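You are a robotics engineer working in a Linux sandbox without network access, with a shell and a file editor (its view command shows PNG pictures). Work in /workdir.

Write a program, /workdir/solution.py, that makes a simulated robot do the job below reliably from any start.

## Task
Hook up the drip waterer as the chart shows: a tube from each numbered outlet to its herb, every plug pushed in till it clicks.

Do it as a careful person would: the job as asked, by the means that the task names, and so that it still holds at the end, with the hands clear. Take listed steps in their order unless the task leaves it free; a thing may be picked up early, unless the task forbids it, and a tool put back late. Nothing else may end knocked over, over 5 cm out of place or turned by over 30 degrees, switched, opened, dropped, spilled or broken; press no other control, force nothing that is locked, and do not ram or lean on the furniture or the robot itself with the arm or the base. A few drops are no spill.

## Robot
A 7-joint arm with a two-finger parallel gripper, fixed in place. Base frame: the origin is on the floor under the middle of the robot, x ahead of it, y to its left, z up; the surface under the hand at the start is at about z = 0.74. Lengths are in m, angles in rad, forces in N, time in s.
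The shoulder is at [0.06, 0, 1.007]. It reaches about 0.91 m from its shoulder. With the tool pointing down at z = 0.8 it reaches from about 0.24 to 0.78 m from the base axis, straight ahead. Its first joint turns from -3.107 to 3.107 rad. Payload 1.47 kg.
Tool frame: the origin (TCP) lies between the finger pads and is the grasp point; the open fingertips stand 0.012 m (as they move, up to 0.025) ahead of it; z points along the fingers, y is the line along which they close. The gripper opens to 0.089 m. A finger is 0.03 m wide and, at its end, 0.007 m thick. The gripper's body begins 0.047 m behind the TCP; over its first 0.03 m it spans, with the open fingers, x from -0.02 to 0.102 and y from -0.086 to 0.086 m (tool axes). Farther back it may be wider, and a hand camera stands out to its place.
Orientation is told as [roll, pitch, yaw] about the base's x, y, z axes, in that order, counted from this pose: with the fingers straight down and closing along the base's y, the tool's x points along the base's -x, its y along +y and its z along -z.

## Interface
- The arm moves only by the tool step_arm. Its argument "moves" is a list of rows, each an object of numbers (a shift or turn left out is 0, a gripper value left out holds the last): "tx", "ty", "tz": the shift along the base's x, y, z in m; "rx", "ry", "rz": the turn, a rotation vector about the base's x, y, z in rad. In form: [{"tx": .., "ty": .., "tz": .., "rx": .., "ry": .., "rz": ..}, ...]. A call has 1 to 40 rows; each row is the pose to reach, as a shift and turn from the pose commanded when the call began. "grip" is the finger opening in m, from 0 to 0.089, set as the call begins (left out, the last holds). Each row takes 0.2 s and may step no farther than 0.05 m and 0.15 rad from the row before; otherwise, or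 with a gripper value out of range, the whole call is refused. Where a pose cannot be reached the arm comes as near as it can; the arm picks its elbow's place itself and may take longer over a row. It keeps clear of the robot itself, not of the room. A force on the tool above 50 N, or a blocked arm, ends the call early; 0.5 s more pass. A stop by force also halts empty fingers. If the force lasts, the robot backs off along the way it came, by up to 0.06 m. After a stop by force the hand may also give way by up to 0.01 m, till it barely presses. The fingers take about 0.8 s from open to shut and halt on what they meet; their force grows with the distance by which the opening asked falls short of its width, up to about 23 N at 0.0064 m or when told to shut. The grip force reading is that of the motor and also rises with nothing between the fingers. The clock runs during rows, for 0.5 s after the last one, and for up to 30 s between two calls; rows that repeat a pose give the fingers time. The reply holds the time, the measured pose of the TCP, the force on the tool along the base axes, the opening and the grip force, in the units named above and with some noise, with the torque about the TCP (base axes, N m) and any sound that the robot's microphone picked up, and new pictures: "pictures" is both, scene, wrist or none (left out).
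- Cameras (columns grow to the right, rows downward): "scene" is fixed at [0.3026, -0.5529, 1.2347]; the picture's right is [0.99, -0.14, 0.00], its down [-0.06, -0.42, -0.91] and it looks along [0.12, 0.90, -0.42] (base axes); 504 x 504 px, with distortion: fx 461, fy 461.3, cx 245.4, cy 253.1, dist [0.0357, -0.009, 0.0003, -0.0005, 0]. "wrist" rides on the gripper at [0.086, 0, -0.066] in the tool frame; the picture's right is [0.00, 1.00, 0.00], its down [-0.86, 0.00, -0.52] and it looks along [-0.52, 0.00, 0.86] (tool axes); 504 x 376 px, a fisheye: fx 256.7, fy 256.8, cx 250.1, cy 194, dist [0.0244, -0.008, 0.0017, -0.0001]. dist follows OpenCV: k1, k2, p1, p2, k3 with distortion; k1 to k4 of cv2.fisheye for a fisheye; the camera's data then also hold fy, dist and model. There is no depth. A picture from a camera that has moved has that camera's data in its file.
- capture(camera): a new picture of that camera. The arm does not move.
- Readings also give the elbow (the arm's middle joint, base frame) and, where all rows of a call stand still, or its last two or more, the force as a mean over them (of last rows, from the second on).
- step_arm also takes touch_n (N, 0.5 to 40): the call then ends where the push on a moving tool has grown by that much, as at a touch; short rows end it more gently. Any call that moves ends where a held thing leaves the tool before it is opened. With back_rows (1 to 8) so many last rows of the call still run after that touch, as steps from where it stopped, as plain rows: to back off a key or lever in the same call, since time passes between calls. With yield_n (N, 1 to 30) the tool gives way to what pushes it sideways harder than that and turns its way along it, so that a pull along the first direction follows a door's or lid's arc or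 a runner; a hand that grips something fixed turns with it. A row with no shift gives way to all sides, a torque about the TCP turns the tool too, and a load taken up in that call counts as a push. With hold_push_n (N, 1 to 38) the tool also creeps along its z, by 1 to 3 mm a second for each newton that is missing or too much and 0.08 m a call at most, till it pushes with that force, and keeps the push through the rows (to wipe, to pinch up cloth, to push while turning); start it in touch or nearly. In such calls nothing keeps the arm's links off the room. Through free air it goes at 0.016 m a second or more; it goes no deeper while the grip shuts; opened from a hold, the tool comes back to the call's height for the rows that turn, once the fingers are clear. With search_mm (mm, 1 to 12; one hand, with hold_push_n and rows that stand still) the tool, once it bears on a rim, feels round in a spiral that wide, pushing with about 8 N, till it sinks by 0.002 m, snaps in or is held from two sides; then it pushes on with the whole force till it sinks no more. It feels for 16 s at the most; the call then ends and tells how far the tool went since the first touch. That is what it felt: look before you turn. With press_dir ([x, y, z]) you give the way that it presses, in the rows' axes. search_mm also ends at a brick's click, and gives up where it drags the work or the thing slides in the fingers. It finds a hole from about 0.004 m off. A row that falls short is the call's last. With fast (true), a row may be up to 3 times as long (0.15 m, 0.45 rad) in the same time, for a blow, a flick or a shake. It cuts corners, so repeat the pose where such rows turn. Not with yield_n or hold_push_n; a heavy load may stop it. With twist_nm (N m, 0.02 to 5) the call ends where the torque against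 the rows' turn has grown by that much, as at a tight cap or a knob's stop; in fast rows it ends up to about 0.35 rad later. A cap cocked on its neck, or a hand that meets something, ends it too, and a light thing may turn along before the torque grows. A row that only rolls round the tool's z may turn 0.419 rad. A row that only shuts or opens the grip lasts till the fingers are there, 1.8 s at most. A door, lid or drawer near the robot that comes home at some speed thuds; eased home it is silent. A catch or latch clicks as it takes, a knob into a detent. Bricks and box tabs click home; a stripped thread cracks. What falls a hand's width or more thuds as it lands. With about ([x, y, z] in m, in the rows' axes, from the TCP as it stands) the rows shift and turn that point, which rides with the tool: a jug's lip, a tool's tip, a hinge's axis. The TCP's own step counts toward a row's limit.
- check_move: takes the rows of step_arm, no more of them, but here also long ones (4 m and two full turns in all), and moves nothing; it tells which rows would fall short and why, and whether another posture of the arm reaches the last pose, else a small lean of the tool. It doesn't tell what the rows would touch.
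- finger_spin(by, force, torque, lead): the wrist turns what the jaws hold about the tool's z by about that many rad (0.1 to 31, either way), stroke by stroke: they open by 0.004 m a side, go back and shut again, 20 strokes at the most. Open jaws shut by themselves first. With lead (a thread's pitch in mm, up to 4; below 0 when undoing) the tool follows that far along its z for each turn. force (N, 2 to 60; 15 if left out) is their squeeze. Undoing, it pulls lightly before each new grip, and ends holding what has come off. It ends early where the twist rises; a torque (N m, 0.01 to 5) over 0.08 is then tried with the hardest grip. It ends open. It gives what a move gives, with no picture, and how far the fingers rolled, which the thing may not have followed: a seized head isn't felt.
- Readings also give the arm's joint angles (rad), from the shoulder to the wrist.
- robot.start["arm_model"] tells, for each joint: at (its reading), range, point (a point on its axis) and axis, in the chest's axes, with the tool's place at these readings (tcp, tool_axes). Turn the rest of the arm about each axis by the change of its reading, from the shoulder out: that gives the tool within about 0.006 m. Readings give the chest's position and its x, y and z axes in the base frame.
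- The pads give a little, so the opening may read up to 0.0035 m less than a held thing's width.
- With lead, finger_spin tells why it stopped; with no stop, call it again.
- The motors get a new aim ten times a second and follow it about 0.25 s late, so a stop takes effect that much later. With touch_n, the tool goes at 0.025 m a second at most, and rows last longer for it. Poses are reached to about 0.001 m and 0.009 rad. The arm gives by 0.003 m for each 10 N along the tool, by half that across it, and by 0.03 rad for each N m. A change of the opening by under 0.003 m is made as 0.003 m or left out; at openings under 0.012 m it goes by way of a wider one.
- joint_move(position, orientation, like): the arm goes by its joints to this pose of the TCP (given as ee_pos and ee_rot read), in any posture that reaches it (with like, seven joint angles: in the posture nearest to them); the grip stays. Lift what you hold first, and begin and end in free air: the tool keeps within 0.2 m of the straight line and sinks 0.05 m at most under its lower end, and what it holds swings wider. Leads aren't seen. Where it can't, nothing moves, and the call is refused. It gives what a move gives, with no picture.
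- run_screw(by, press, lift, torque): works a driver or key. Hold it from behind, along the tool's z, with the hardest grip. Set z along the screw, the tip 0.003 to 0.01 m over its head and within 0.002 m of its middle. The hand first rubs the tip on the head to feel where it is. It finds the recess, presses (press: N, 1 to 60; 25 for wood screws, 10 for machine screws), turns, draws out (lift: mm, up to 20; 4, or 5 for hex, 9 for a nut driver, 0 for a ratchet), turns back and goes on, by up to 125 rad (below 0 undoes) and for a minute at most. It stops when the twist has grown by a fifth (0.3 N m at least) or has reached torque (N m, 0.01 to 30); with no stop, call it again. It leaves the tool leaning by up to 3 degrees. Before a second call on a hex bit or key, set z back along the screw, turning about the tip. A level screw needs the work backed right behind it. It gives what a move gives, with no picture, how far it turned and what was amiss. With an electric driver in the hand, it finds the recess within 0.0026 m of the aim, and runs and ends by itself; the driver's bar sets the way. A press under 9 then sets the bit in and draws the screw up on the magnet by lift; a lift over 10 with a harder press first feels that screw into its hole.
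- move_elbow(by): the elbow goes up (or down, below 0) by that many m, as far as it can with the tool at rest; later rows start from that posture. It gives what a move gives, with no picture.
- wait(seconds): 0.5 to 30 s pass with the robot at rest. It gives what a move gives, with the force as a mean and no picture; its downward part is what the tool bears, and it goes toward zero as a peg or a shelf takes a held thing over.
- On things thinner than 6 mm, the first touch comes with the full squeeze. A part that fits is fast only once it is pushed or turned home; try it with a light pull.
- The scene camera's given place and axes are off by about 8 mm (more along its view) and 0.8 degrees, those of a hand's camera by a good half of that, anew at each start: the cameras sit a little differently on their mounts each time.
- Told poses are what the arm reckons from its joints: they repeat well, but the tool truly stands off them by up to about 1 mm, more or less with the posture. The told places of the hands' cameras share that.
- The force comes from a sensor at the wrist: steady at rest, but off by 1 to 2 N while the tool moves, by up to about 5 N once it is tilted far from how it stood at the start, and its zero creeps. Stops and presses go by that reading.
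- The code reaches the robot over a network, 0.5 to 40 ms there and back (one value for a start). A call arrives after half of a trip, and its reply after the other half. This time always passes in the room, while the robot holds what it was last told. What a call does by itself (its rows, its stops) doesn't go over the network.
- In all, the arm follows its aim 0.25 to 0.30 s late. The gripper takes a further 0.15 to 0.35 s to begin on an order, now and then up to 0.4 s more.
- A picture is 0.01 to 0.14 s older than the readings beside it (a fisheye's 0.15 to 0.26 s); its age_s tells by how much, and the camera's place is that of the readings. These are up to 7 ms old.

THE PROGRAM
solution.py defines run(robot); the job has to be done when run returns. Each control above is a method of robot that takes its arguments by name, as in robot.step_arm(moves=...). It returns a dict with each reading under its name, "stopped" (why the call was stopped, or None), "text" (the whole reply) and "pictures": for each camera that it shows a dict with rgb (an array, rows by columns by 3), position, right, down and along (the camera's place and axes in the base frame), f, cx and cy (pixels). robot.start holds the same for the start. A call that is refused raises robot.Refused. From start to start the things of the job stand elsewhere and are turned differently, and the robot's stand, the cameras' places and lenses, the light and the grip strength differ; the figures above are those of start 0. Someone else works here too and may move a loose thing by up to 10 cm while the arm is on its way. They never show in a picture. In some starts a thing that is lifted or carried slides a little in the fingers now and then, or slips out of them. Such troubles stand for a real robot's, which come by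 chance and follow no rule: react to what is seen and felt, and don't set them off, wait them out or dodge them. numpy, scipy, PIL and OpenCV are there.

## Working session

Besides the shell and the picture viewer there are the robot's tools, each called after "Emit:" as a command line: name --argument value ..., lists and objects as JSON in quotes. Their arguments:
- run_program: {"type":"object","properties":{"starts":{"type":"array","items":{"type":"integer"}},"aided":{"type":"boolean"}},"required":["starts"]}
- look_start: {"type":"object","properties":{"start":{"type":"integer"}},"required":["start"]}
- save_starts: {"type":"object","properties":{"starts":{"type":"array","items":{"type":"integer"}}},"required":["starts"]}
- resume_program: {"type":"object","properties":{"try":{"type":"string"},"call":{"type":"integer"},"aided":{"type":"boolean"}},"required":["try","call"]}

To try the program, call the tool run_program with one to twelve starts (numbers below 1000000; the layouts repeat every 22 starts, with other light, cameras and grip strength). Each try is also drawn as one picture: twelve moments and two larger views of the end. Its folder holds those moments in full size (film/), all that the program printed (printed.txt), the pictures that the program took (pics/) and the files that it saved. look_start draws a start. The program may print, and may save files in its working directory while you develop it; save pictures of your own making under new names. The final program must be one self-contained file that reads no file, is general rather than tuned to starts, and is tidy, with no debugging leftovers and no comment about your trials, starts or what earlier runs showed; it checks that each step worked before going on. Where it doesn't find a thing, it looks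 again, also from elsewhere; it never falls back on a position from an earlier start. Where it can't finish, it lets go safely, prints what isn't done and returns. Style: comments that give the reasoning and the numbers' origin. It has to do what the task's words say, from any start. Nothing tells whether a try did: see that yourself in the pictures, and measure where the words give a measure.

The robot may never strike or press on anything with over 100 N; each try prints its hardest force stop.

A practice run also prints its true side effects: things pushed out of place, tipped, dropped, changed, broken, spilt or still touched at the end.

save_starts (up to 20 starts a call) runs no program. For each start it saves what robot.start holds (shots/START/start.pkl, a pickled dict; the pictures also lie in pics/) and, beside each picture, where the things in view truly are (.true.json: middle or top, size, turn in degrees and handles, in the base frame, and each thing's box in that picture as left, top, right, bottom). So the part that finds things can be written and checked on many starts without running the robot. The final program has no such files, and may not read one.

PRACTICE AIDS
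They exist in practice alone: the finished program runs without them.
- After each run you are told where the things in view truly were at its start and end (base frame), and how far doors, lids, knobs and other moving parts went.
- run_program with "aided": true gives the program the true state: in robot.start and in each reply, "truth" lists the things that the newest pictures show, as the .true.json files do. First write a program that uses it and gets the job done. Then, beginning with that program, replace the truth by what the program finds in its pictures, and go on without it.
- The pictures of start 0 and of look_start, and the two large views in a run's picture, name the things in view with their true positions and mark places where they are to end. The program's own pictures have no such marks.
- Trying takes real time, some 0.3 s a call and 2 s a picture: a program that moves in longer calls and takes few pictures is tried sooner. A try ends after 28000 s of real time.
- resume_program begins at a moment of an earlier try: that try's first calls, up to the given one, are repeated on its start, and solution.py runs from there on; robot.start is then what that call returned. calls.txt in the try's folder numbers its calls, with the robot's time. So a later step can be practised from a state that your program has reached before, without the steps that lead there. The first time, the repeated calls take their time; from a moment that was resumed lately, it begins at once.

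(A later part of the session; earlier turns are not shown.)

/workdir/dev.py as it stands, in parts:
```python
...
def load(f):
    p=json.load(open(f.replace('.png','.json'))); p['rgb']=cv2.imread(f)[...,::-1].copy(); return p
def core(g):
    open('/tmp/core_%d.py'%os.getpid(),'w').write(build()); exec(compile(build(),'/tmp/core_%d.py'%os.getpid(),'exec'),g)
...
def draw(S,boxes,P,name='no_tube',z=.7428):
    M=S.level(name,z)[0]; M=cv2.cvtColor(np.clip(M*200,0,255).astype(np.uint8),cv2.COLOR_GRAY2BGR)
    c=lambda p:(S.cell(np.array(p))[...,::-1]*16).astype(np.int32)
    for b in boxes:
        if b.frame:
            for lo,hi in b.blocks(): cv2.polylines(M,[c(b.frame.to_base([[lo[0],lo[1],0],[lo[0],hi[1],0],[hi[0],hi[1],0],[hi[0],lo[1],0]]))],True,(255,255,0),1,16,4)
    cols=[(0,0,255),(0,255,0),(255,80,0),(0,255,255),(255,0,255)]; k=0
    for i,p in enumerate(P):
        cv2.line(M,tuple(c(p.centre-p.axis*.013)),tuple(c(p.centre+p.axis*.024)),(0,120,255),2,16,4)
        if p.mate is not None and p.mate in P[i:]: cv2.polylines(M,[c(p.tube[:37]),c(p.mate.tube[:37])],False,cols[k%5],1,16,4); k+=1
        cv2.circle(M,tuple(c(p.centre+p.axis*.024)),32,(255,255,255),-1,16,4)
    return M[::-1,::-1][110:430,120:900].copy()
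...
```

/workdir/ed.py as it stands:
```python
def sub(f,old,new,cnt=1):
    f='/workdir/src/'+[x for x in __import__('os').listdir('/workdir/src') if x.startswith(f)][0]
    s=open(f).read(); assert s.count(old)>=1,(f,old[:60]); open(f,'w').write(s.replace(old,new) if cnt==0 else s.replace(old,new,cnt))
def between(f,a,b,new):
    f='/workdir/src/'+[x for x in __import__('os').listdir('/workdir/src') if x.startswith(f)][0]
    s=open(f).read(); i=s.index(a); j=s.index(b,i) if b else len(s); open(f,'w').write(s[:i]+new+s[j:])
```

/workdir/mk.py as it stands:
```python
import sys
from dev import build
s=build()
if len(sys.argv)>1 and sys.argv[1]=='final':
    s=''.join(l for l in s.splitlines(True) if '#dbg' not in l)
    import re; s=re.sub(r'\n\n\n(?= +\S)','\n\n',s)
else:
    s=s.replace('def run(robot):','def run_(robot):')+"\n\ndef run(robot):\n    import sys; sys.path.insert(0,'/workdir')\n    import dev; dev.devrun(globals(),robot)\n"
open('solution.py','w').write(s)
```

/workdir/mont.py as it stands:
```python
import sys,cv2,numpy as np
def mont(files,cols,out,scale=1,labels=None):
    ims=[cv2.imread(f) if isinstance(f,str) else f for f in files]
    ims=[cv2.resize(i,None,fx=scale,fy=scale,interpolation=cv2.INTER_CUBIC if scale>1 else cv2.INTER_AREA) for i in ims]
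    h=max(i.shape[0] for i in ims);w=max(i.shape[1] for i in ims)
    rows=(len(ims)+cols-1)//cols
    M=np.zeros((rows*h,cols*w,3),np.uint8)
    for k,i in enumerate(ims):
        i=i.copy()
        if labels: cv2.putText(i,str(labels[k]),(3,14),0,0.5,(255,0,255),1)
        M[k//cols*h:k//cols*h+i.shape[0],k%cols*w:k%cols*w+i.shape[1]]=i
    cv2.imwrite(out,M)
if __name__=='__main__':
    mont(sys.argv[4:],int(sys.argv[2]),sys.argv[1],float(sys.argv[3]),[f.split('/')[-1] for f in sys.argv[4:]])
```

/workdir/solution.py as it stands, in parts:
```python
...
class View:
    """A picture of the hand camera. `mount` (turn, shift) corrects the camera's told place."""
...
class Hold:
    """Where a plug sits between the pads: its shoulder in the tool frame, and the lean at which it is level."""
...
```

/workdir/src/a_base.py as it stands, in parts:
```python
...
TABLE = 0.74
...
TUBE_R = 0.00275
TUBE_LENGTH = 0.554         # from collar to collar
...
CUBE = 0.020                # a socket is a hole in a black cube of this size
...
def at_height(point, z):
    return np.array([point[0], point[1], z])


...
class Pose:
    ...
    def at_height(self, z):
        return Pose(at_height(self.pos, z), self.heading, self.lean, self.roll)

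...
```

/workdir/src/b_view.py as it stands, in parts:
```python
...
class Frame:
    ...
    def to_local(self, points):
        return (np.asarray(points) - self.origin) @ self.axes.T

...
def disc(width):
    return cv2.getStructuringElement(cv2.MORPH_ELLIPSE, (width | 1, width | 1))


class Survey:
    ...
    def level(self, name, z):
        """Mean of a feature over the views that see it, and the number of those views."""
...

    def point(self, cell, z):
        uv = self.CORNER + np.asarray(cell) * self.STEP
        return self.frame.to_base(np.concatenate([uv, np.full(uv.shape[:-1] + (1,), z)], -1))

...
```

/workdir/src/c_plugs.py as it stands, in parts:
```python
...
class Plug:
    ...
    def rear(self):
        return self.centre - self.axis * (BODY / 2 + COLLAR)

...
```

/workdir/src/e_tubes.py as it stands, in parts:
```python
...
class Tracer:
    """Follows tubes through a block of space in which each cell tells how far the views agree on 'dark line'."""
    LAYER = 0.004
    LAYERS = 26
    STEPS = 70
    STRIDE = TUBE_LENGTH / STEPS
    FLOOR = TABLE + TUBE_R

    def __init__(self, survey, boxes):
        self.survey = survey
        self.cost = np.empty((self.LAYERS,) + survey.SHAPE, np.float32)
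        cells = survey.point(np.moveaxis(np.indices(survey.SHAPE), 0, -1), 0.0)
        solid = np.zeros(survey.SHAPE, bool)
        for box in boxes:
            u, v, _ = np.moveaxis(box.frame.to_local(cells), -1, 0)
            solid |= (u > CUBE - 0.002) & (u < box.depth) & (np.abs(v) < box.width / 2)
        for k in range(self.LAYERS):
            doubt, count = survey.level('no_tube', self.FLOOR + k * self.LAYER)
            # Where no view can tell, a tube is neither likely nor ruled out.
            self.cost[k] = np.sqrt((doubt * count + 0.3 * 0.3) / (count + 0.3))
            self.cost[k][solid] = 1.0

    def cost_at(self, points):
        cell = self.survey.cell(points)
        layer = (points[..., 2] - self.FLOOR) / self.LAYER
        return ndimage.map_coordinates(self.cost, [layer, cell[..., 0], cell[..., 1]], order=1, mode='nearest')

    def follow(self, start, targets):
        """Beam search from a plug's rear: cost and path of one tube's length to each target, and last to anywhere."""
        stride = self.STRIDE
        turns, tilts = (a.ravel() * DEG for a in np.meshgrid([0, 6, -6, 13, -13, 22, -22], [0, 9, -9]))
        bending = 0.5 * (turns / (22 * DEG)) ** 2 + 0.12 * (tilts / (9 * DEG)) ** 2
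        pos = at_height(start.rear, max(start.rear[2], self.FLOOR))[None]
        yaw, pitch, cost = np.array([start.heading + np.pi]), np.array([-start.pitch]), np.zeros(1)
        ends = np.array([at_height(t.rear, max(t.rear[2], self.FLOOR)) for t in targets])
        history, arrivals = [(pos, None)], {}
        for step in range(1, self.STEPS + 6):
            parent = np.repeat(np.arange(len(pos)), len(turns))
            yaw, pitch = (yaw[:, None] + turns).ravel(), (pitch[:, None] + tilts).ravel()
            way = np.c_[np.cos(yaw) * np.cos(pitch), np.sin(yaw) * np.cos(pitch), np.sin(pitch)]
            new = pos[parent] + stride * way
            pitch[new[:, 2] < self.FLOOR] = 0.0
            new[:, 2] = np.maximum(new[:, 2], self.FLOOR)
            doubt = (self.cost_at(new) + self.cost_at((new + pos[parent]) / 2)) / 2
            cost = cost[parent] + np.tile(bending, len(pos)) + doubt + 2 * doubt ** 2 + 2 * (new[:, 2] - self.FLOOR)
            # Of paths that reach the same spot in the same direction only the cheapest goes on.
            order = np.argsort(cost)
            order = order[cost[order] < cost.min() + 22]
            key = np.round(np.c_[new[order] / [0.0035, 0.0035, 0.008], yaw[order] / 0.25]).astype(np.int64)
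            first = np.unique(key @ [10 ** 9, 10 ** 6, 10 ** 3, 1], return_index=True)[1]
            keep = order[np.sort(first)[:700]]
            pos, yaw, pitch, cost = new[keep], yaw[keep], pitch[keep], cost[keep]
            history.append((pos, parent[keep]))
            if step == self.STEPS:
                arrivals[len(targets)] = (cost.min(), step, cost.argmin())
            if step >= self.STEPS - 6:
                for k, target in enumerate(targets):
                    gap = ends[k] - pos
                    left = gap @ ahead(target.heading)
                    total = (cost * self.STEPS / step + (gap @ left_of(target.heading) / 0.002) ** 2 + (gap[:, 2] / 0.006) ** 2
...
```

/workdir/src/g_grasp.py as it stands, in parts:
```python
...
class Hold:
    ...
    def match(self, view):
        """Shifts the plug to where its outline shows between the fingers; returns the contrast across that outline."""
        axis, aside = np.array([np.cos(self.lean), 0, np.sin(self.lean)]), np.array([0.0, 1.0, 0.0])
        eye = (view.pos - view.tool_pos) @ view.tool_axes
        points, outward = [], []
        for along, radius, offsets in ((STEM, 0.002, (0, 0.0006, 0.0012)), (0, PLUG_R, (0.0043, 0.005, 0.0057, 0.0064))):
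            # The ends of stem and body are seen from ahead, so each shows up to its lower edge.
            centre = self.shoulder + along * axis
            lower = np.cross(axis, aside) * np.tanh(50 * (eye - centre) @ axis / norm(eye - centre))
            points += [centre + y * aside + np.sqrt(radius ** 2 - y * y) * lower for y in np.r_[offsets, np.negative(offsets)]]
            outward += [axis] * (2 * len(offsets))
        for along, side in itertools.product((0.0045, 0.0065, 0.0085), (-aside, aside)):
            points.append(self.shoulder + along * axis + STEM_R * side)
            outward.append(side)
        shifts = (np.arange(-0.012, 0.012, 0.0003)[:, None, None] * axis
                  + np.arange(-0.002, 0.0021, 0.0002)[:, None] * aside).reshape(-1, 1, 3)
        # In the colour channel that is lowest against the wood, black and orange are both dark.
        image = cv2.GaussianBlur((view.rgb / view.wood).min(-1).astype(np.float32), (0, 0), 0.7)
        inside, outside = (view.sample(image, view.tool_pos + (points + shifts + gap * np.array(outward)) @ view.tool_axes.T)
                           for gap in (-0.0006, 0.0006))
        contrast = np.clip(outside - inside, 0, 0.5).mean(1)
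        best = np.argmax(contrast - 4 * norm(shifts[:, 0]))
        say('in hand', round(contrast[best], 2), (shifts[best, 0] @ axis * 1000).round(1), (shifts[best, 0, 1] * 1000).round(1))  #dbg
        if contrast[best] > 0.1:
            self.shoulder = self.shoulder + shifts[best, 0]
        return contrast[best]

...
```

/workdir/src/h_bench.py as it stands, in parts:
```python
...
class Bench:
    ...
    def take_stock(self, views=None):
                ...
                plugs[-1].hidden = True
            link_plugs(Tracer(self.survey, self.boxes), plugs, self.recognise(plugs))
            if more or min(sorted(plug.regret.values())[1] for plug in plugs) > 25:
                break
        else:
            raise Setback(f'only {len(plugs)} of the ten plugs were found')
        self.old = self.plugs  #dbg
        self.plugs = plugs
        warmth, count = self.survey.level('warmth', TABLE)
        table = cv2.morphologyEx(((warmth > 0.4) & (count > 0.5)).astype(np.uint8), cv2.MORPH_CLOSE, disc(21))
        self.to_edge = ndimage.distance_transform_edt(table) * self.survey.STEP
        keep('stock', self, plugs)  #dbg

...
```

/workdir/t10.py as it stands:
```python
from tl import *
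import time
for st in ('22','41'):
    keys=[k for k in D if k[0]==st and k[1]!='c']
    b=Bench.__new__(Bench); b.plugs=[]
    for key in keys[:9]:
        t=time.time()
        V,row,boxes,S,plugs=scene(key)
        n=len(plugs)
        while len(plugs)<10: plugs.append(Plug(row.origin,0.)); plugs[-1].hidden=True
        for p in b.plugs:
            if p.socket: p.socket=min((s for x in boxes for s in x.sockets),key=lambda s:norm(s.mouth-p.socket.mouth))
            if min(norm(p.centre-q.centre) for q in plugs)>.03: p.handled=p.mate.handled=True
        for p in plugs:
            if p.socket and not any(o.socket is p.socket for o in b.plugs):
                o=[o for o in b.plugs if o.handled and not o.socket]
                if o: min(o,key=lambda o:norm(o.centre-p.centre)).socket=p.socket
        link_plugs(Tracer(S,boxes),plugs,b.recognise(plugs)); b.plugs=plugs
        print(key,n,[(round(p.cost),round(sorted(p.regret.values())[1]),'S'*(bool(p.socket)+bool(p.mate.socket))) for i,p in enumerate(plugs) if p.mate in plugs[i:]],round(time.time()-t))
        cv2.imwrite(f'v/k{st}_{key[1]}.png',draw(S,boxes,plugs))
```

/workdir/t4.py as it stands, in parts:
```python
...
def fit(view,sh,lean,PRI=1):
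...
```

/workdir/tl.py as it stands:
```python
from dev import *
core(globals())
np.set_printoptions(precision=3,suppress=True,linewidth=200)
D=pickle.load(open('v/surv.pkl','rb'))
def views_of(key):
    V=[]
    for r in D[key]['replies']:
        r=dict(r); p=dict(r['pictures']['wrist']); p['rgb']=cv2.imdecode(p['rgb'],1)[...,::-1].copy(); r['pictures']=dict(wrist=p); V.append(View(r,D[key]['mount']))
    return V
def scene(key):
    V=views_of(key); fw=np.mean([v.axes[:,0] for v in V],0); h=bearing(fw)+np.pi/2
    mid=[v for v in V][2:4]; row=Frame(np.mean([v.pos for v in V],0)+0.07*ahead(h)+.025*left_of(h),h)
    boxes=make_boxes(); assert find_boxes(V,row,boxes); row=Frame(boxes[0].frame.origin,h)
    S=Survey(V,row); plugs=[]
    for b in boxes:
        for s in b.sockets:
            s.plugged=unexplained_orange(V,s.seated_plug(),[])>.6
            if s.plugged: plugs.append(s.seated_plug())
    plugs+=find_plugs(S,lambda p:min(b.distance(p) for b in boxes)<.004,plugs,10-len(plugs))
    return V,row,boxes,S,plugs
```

View /workdir/v/a.png

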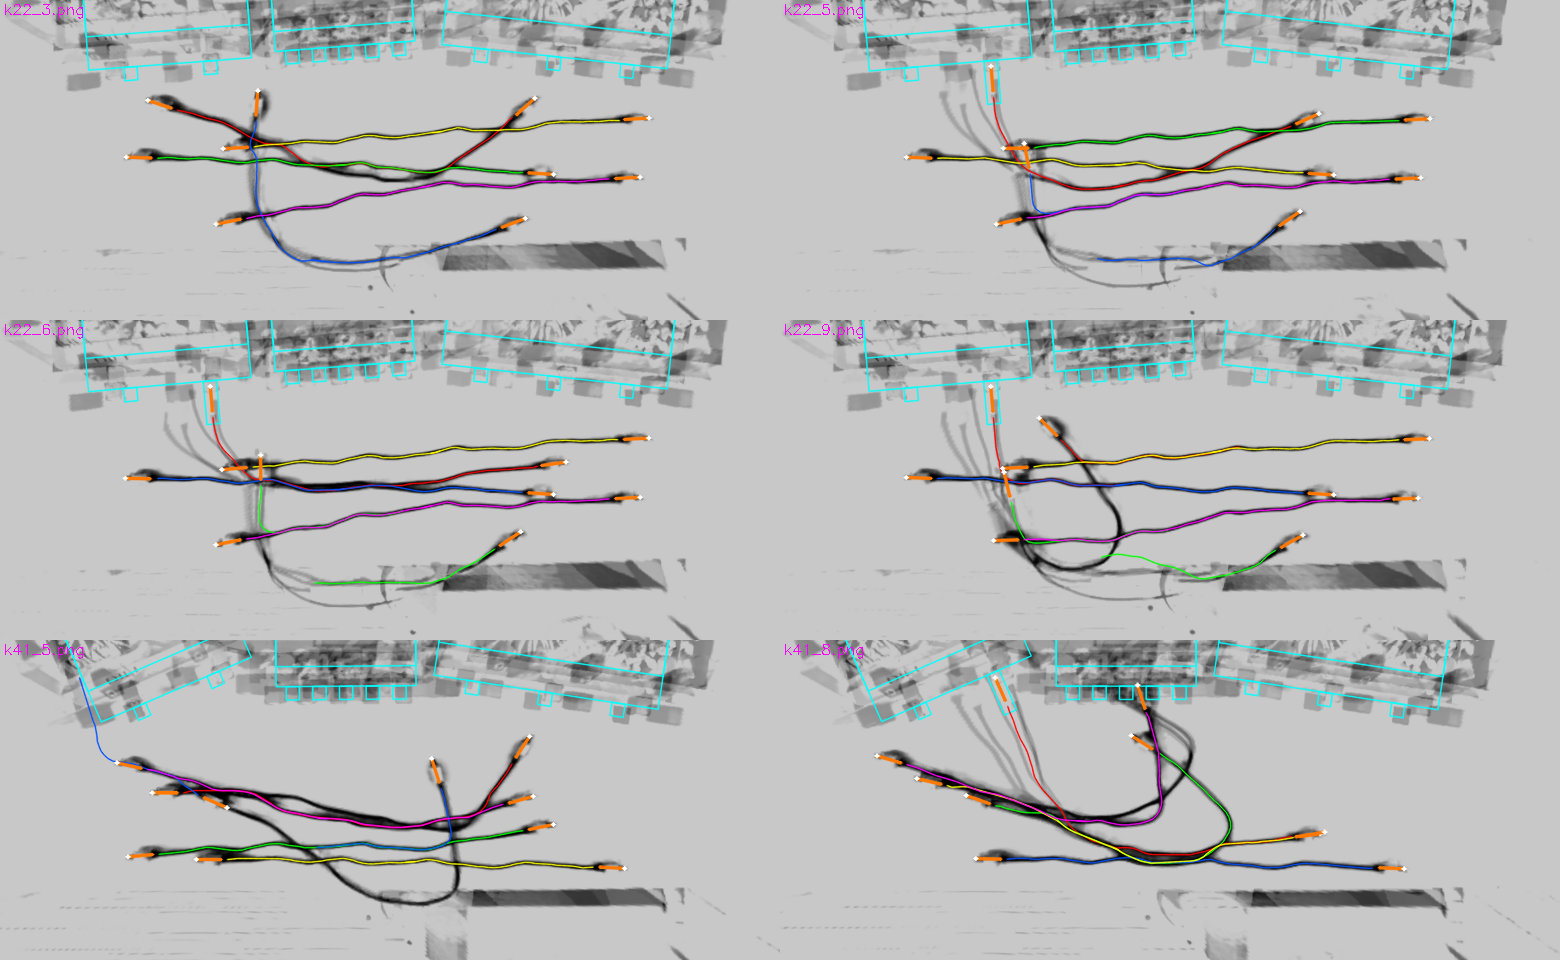

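```bash
cd /workdir && python - <<'E'
from ed import *
sub('b','''    def point(self, cell, z):''','''    def on_table(self):
        """The largest stretch of wood; the floor beyond its edge is grey."""
        warmth, count = self.level('warmth', TABLE)
        wood = cv2.morphologyEx(((warmth > 0.4) & (count > 0.5)).astype(np.uint8), cv2.MORPH_CLOSE, disc(21))
        labels, _ = ndimage.label(cv2.morphologyEx(wood, cv2.MORPH_OPEN, disc(21)))
        return ndimage.binary_fill_holes(labels == 1 + np.argmax(np.bincount(labels.ravel(), minlength=2)[1:]))

    def point(self, cell, z):''')
between('h',"        warmth, count = self.survey.level('warmth'","        keep('stock'","        self.to_edge = ndimage.distance_transform_edt(self.survey.on_table()) * self.survey.STEP\n")
sub('e',"        for k in range(self.LAYERS):\n","        beyond = ~survey.on_table() & (survey.frame.to_local(cells)[..., 0] < -0.15)\n        for k in range(self.LAYERS):\n")
sub('e',"            self.cost[k][solid] = 1.0\n","            self.cost[k][solid] = 1.0\n        # Beyond the table's edge a tube hangs lower than the lowest layer, so it may run anywhere there.\n        self.cost[0][beyond] = np.minimum(self.cost[0][beyond], 0.5)\n")
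sub('e',"bending = 0.5 * (turns","bending = 1.0 * (turns")
between('e',"            # Of paths that reach the same spot","            pos, yaw, pitch, cost = new[keep]",'''            # Of paths that reach the same spot in the same direction only the cheapest goes on, and of those
            # in one neighbourhood only a few dozen, which leaves room for a tube that shows badly for a while.
            order = np.argsort(cost)
            order = order[cost[order] < cost.min() + 40]
            key = np.round(np.c_[new[order] / [0.0035, 0.0035, 0.008], yaw[order] / 0.25]).astype(np.int64)
            order = order[np.sort(np.unique(key @ [10 ** 9, 10 ** 6, 10 ** 3, 1], return_index=True)[1])]
            region = np.round(new[order, :2] / 0.03).astype(np.int64) @ [1000, 1]
            by_region = np.argsort(region, kind='stable')
            rank = np.arange(len(order)) - np.searchsorted(region[by_region], region[by_region])
            keep = order[np.sort(by_region[rank < 40])[:900]]
''')
s=open('dev.py').read()
s=s.replace("    c=lambda p:(S.cell","    M[~S.on_table()]=(M[~S.on_table()]*[1,.85,.85]).astype(np.uint8)\n    c=lambda p:(S.cell")
open('dev.py','w').write(s)
E
python t10.py; python mont.py v/a.png 2 1 v/k22_3.png v/k22_5.png v/k22_6.png v/k22_9.png v/k41_5.png v/k41_8.png
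```

```text
('22', 1) 10 [(29, 108, ''), (31, 114, ''), (35, 51, ''), (30, 51, ''), (35, 68, '')] 8
('22', 2) 10 [(32, 237, ''), (38, 68, ''), (30, 109, ''), (38, 149, ''), (48, 68, '')] 8
('22', 3) 10 [(46, 63, ''), (34, 63, ''), (110, 66, ''), (29, 71, ''), (35, 106, '')] 8
('22', 4) 10 [(37, 66, ''), (31, 122, ''), (38, 66, ''), (37, 161, ''), (74, 118, '')] 8
('22', 5) 10 [(45, 32, 'S'), (28, 71, ''), (110, 32, ''), (34, 61, ''), (39, 82, '')] 8
('22', 6) 10 [(36, 67, 'S'), (110, 67, ''), (29, 72, ''), (28, 101, ''), (34, 117, '')] 8
('22', 7) 10 [(52, 66, 'S'), (110, 66, ''), (30, 169, ''), (30, 85, ''), (35, 141, '')] 9
('22', 8) 10 [(37, 62, 'S'), (33, 160, ''), (110, 62, ''), (33, 103, ''), (32, 149, '')] 8
('22', 9) 10 [(52, 79, 'S'), (110, 79, ''), (31, 129, ''), (27, 102, ''), (37, 145, '')] 8
('41', 1) 10 [(32, 61, ''), (31, 61, ''), (27, 105, ''), (31, 113, ''), (33, 105, '')] 8
('41', 2) 10 [(28, 194, ''), (32, 100, ''), (26, 100, ''), (32, 194, ''), (32, 185, '')] 8
('41', 3) 10 [(27, 109, ''), (31, 93, ''), (32, 122, ''), (33, 93, ''), (26, 122, '')] 8
('41', 4) 10 [(22, 124, ''), (24, 51, ''), (35, 51, ''), (29, 69, ''), (27, 130, '')] 8
('41', 5) 10 [(27, 83, ''), (30, 71, ''), (61, 82, ''), (34, 97, ''), (26, 71, '')] 8
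('41', 6) 10 [(44, 88, 'S'), (28, 103, ''), (30, 88, ''), (32, 133, ''), (44, 105, '')] 8
('41', 7) 10 [(46, 36, 'S'), (33, 65, ''), (37, 36, ''), (45, 65, ''), (30, 48, '')] 8
('41', 8) 9 [(48, 22, 'S'), (36, 98, ''), (35, 55, ''), (48, 22, ''), (31, 38, '')] 8
('41', 9) 9 [(42, 19, 'S'), (35, 83, ''), (29, 116, ''), (44, 19, ''), (31, 74, '')] 8
```

View /workdir/v/a.png

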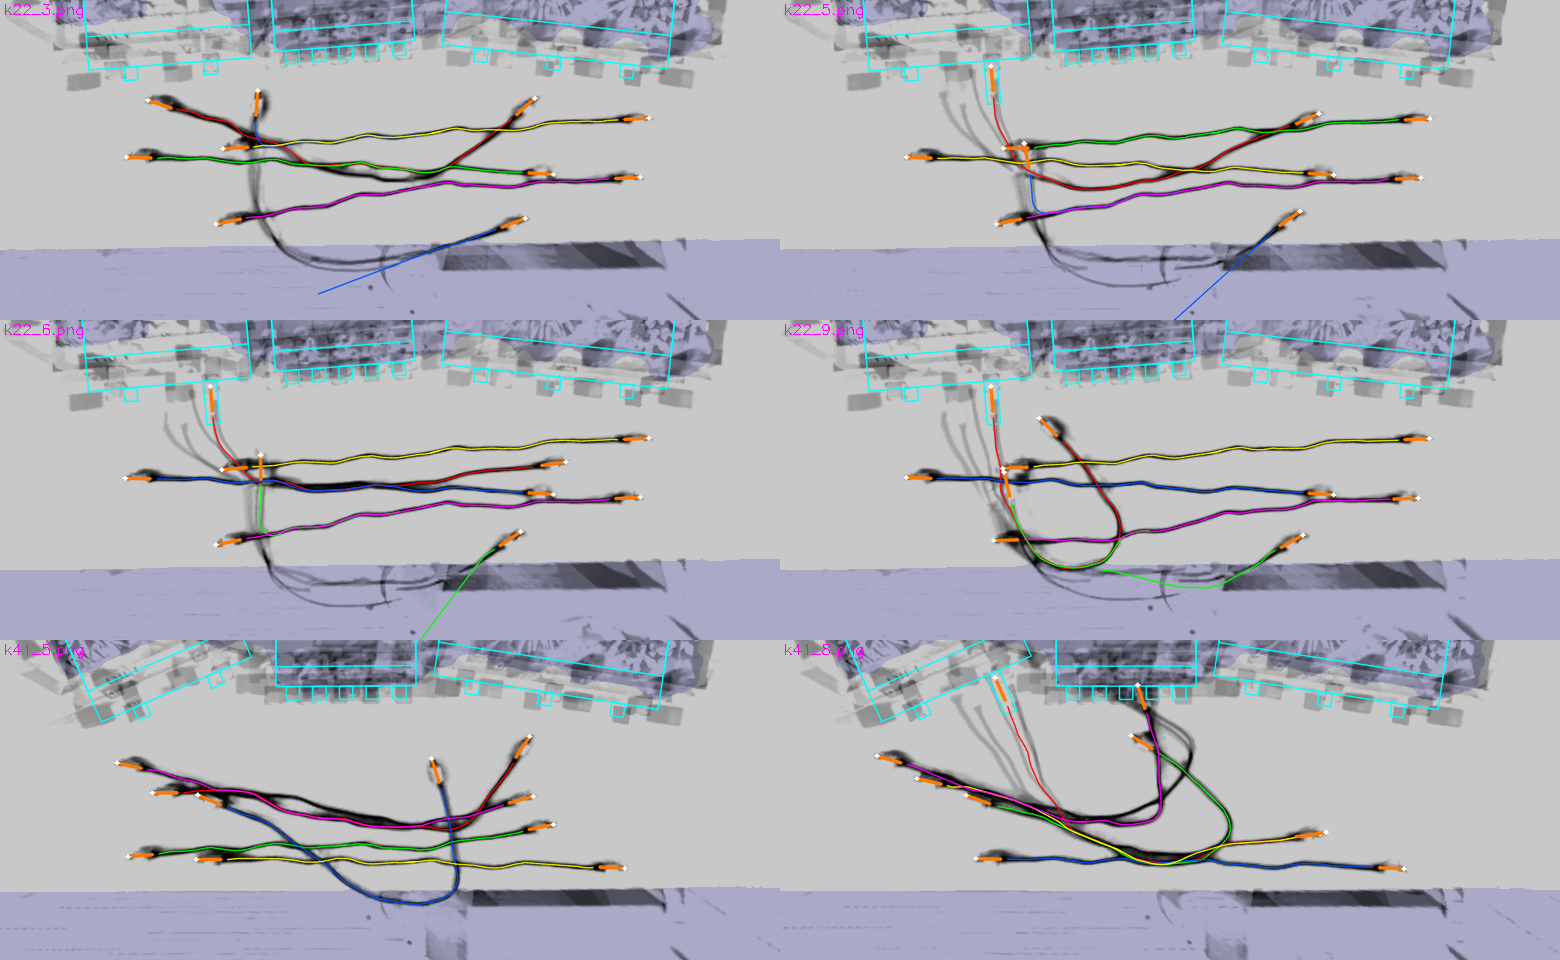

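```bash
cd /workdir && cat > t11.py <<'E'
from tl import *
V,row,boxes,S,plugs=scene(('22',5))
ims=[];zs=(-.06,-.04,-.02,.015,.03,.05,.07,.1)
for z in zs:
    M=S.level('no_tube',TABLE+z)[0]; ims.append(cv2.cvtColor(np.clip(M*200,0,255).astype(np.uint8),cv2.COLOR_GRAY2BGR)[::-1,::-1][220:470,280:680].copy())
mont(ims,4,'v/a.png',1,zs)
E
python t11.py
```

```text
(no output)
```

View /workdir/v/a.png

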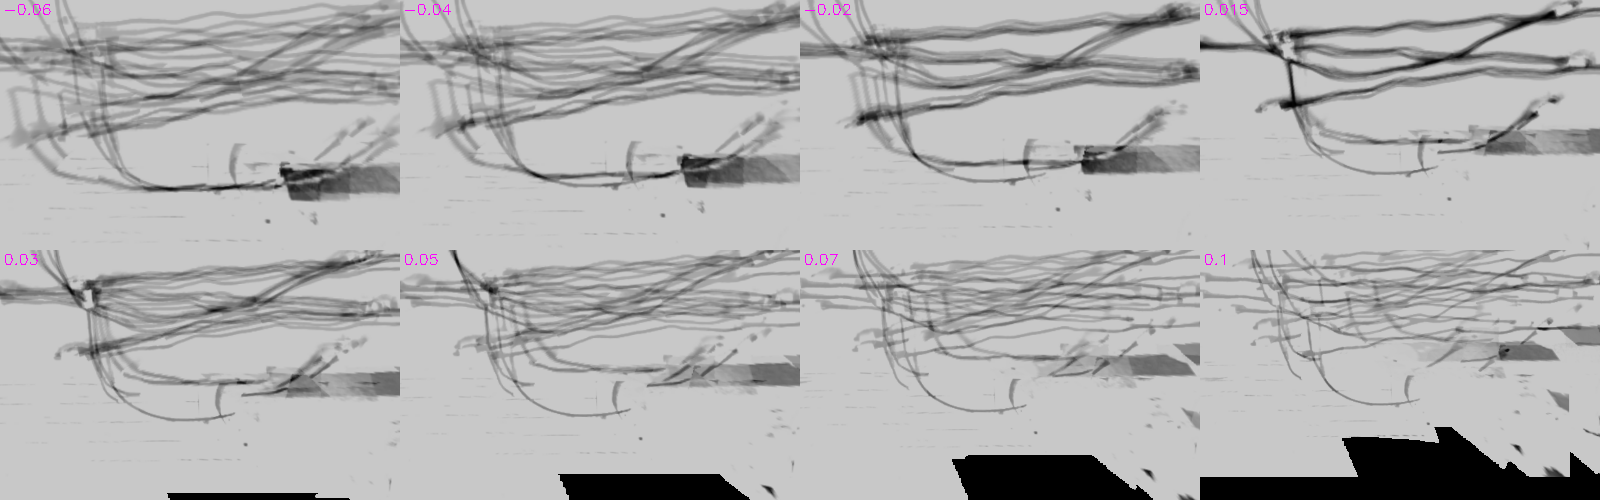

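```bash
cd /workdir && python - <<'E'
from ed import *
between('e',"    LAYER = 0.004","    def follow(",'''    LAYER = 0.004
    LAYERS = range(-24, 26)     # above the table, and below it for loops that hang over its edge
    STEPS = 70
    STRIDE = TUBE_LENGTH / STEPS
    FLOOR = TABLE + TUBE_R

    def __init__(self, survey, boxes):
        self.survey = survey
        self.cost = np.empty((len(self.LAYERS),) + survey.SHAPE, np.uint8)
        cells = survey.point(np.moveaxis(np.indices(survey.SHAPE), 0, -1), 0.0)
        solid = np.zeros(survey.SHAPE, bool)
        for box in boxes:
            u, v, _ = np.moveaxis(box.frame.to_local(cells), -1, 0)
            solid |= (u > CUBE - 0.002) & (u < box.depth) & (np.abs(v) < box.width / 2)
        beyond = ~survey.on_table() & (survey.frame.to_local(cells)[..., 0] < -0.15)
        self.floor = self.FLOOR + beyond * self.LAYERS[0] * self.LAYER
        for cost, k in zip(self.cost, self.LAYERS):
            doubt, count = survey.level('no_tube', self.FLOOR + k * self.LAYER)
            # Where no view can tell, a tube is neither likely nor ruled out.
            cost[:] = 255 * np.where(solid, 1, np.sqrt((doubt * count + 0.3 * 0.3) / (count + 0.3)))

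    def cost_at(self, points):
        cell = self.survey.cell(points)
        layer = (points[..., 2] - self.FLOOR) / self.LAYER - self.LAYERS[0]
        return ndimage.map_coordinates(self.cost, [layer, cell[..., 0], cell[..., 1]], float, order=1, mode='nearest') / 255

    def floor_at(self, points):
        return ndimage.map_coordinates(self.floor, self.survey.cell(points).T, order=0, mode='nearest')

''')
sub('e',"        pos = at_height(start.rear, max(start.rear[2], self.FLOOR))[None]\n","""        ends = np.array([plug.rear for plug in targets + [start]])
        ends[:, 2] = np.maximum(ends[:, 2], self.floor_at(ends))
        pos = ends[-1:]
""")
sub('e',"        ends = np.array([at_height(t.rear, max(t.rear[2], self.FLOOR)) for t in targets])\n","")
sub('e',"""            pitch[new[:, 2] < self.FLOOR] = 0.0
            new[:, 2] = np.maximum(new[:, 2], self.FLOOR)
""","""            sunk = np.maximum(self.floor_at(new) - new[:, 2], 0)
            pitch[sunk > 0] = 0.0
            new[:, 2] += sunk
""")
sub('e',"            cost = cost[parent] + np.tile(bending, len(pos)) + doubt + 2 * doubt ** 2 + 2 * (new[:, 2] - self.FLOOR)\n",
"""            cost = (cost[parent] + np.tile(bending, len(pos)) + doubt + 2 * doubt ** 2 + 2 * np.abs(new[:, 2] - self.FLOOR)
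                    + 99 * (sunk > stride))
""")
E
python t10.py; python mont.py v/a.png 2 1 v/k22_3.png v/k22_5.png v/k22_6.png v/k22_9.png
```

```text
('22', 1) 10 [(28, 104, ''), (31, 112, ''), (35, 53, ''), (30, 53, ''), (35, 69, '')] 9
('22', 2) 10 [(31, 220, ''), (38, 68, ''), (30, 111, ''), (37, 151, ''), (47, 68, '')] 9
('22', 3) 10 [(46, 63, ''), (34, 63, ''), (67, 109, ''), (29, 116, ''), (35, 149, '')] 9
('22', 4) 10 [(37, 66, ''), (31, 170, ''), (37, 66, ''), (37, 218, ''), (60, 170, '')] 9
('22', 5) 10 [(44, 58, 'S'), (27, 98, ''), (86, 58, ''), (34, 60, ''), (38, 106, '')] 9
('22', 6) 10 [(35, 72, 'S'), (83, 115, ''), (29, 72, ''), (28, 127, ''), (34, 153, '')] 9
('22', 7) 10 [(52, 93, 'S'), (82, 93, ''), (30, 182, ''), (30, 97, ''), (35, 169, '')] 9
('22', 8) 10 [(37, 51, 'S'), (33, 161, ''), (110, 51, ''), (33, 103, ''), (32, 149, '')] 9
('22', 9) 10 [(51, 96, 'S'), (83, 107, ''), (30, 155, ''), (26, 96, ''), (37, 152, '')] 9
('41', 1) 10 [(32, 61, ''), (31, 61, ''), (27, 78, ''), (30, 109, ''), (33, 105, '')] 9
('41', 2) 10 [(28, 174, ''), (32, 100, ''), (26, 100, ''), (32, 174, ''), (32, 187, '')] 9
('41', 3) 10 [(26, 110, ''), (31, 93, ''), (31, 122, ''), (33, 93, ''), (25, 122, '')] 9
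('41', 4) 10 [(22, 124, ''), (24, 51, ''), (34, 51, ''), (29, 69, ''), (27, 130, '')] 9
('41', 5) 10 [(26, 78, ''), (30, 71, ''), (61, 53, ''), (34, 95, ''), (26, 53, '')] 10
('41', 6) 10 [(44, 89, 'S'), (28, 103, ''), (29, 74, ''), (32, 132, ''), (46, 74, '')] 9
('41', 7) 10 [(46, 36, 'S'), (33, 65, ''), (37, 36, ''), (45, 65, ''), (30, 48, '')] 9
('41', 8) 9 [(48, 22, 'S'), (36, 98, ''), (34, 55, ''), (47, 22, ''), (31, 38, '')] 9
('41', 9) 9 [(42, 19, 'S'), (35, 105, ''), (29, 116, ''), (44, 19, ''), (31, 74, '')] 8
```

View /workdir/v/a.png

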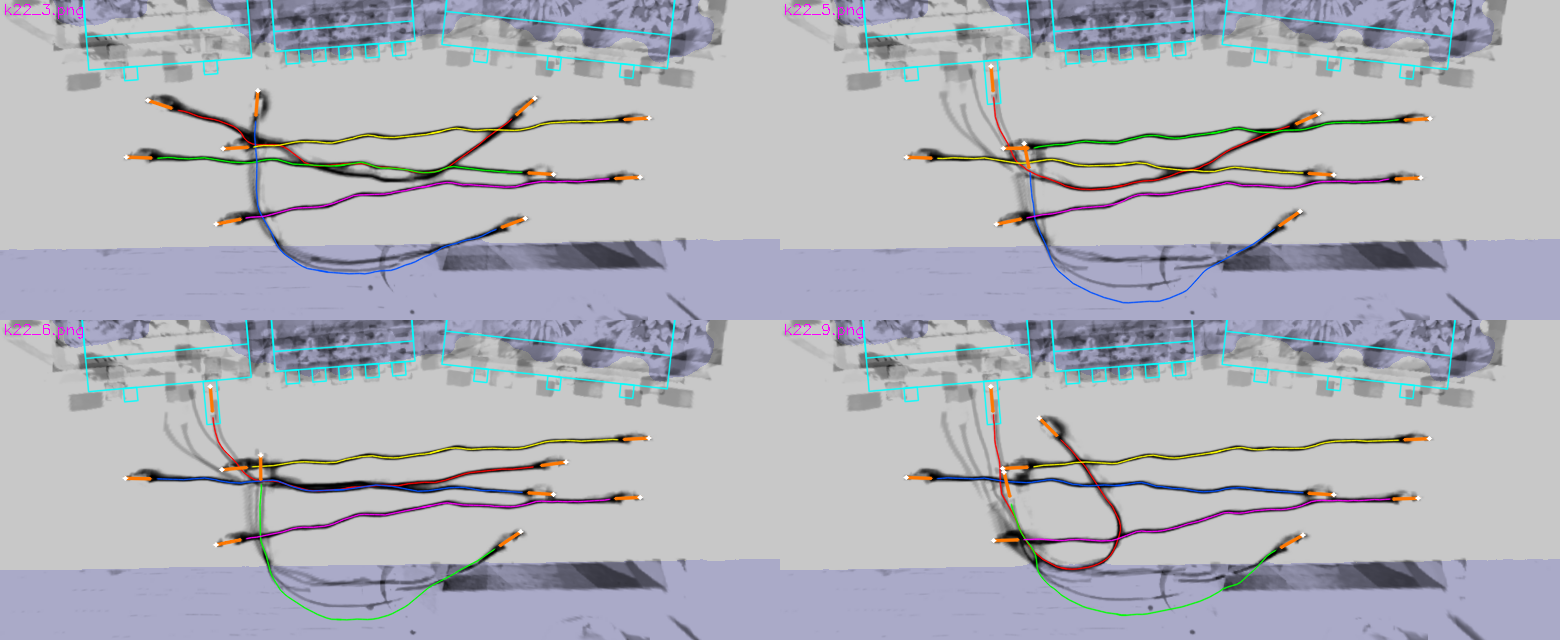

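```bash
cd /workdir && cat > t12.py <<'E'
from dev import *
core(globals()); say=lambda *a:print('   ',*a,end=' ')
from t4 import fit
H=pickle.load(open('v/holds2.pkl','rb')); h=None
for d,n,g,r in pickle.load(open('v/inhand.pkl','rb')):
    if g: h=H.get((d,n)); continue
    if not h: continue
    v=View(r,h['mount']); x,res,q,p=fit(v,h['sh'],h['plean'],.3)
    o=Hold.__new__(Hold); o.shoulder,o.lean=h['sh'],h['plean']; o.match(v)
    print(d,n,(x[:3]*1e3).round(1),'apparent %.1f'%((x[0]+x[2]*np.tan(.8-h['plean']))*1e3))
E
python t12.py | head -40; python mk.py; python -c "
import ast;ast.parse(open('solution.py').read())"; python -m pyflakes solution.py 2>/dev/null | grep -v "'say'\|'keep'"
```

```text
    in hand 0.5 2.4 0.0 22 19 [ 1.4 -0.1  3.6] apparent 3.3
    in hand 0.35 2.7 -0.2 22 20 [ 1.9 -0.2  3.9] apparent 4.0
    in hand 0.36 0.6 0.0 22 43 [ 0.2 -0.   0.7] apparent 0.3
    in hand 0.5 0.3 0.0 22 44 [ 0.1 -0.1  2.4] apparent 0.7
    in hand 0.5 -0.0 0.0 22 75 [-0.  0.  0.] apparent -0.0
    in hand 0.5 -0.0 0.0 22 76 [-0.2 -0.1  1.6] apparent 0.6
    in hand 0.5 2.1 0.0 22 117 [1.2 0.1 3.1] apparent 2.8
    in hand 0.34 1.8 0.4 22 118 [1.2 0.6 3.2] apparent 2.8
    in hand 0.5 0.6 0.0 22 162 [ 0.3 -0.1  1.8] apparent 1.2
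    in hand 0.36 1.2 0.0 22 163 [0.8 0.1 0.9] apparent 1.3
    in hand 0.5 -0.6 0.0 22 186 [-0.8 -0.1  0.3] apparent -0.6
    in hand 0.5 -0.0 0.0 22 210 [-0.2  0.2  0.5] apparent 0.1
    in hand 0.5 -0.6 -0.2 22 234 [-0.5 -0.2 -0. ] apparent -0.5
    in hand 0.5 -0.9 0.2 22 258 [-0.9  0.   0.9] apparent -0.5
    in hand 0.5 -0.3 0.0 22 280 [-0.3 -0.1 -0.9] apparent -0.7
    in hand 0.5 2.1 -0.2 41 18 [ 2.9 -0.1 -1.4] apparent 2.2
    in hand 0.47 2.7 0.2 41 19 [ 2.9  0.2 -0.7] apparent 2.5
    in hand 0.5 2.4 0.0 41 41 [ 2.6 -0.4  0.4] apparent 2.8
    in hand 0.35 2.4 0.0 41 42 [ 3.  -0.1 -1.3] apparent 2.3
    in hand 0.5 -0.9 0.0 41 64 [-1.5 -0.1  2.7] apparent -0.5
    in hand 0.5 -0.9 0.0 41 65 [-1.5 -0.1  3.1] apparent -0.3
    in hand 0.47 1.8 0.8 41 87 [1.4 0.6 0.6] apparent 1.8
    in hand 0.35 1.8 0.6 41 88 [ 1.5  0.6 -1.2] apparent 0.9
    in hand 0.5 0.3 0.0 41 111 [-0.3  0.   1.8] apparent 0.6
    in hand 0.5 -0.0 0.0 41 112 [-0.6  0.4  1.4] apparent 0.2
    in hand 0.5 2.7 0.0 41 134 [2.  0.4 2.5] apparent 3.3
    in hand 0.26 3.0 0.0 41 135 [2.  0.4 3. ] apparent 3.5
    in hand 0.5 2.7 0.0 41 200 [1.8 0.  3.7] apparent 3.7
    in hand 0.5 -0.0 0.0 41 221 [-0.   0.1  1. ] apparent 0.5
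    in hand 0.5 0.9 -0.2 41 247 [0.9 0.1 1.6] apparent 1.7
    in hand 0.5 -1.2 0.0 41 273 [-0.3 -0.  -1.9] apparent -1.3
```

```bash
cd /workdir && sed -i 's/contrast = np.clip(outside - inside, 0, 0.5).mean(1)/contrast = np.clip(outside - inside, 0, 1).mean(1)/' src/g_grasp.py && python t12.py | head -8; python mk.py
```

```text
    in hand 0.6 2.4 -0.2 22 19 [ 1.4 -0.1  3.6] apparent 3.3
    in hand 0.43 2.7 -0.2 22 20 [ 1.9 -0.2  3.9] apparent 4.0
    in hand 0.42 0.3 -0.2 22 43 [ 0.2 -0.   0.7] apparent 0.3
    in hand 0.59 0.3 0.0 22 44 [ 0.1 -0.1  2.4] apparent 0.7
    in hand 0.61 -0.0 -0.2 22 75 [-0.  0.  0.] apparent -0.0
    in hand 0.6 0.3 0.0 22 76 [-0.2 -0.1  1.6] apparent 0.6
    in hand 0.63 2.1 0.0 22 117 [1.2 0.1 3.1] apparent 2.8
    in hand 0.36 1.8 0.6 22 118 [1.2 0.6 3.2] apparent 2.8
```

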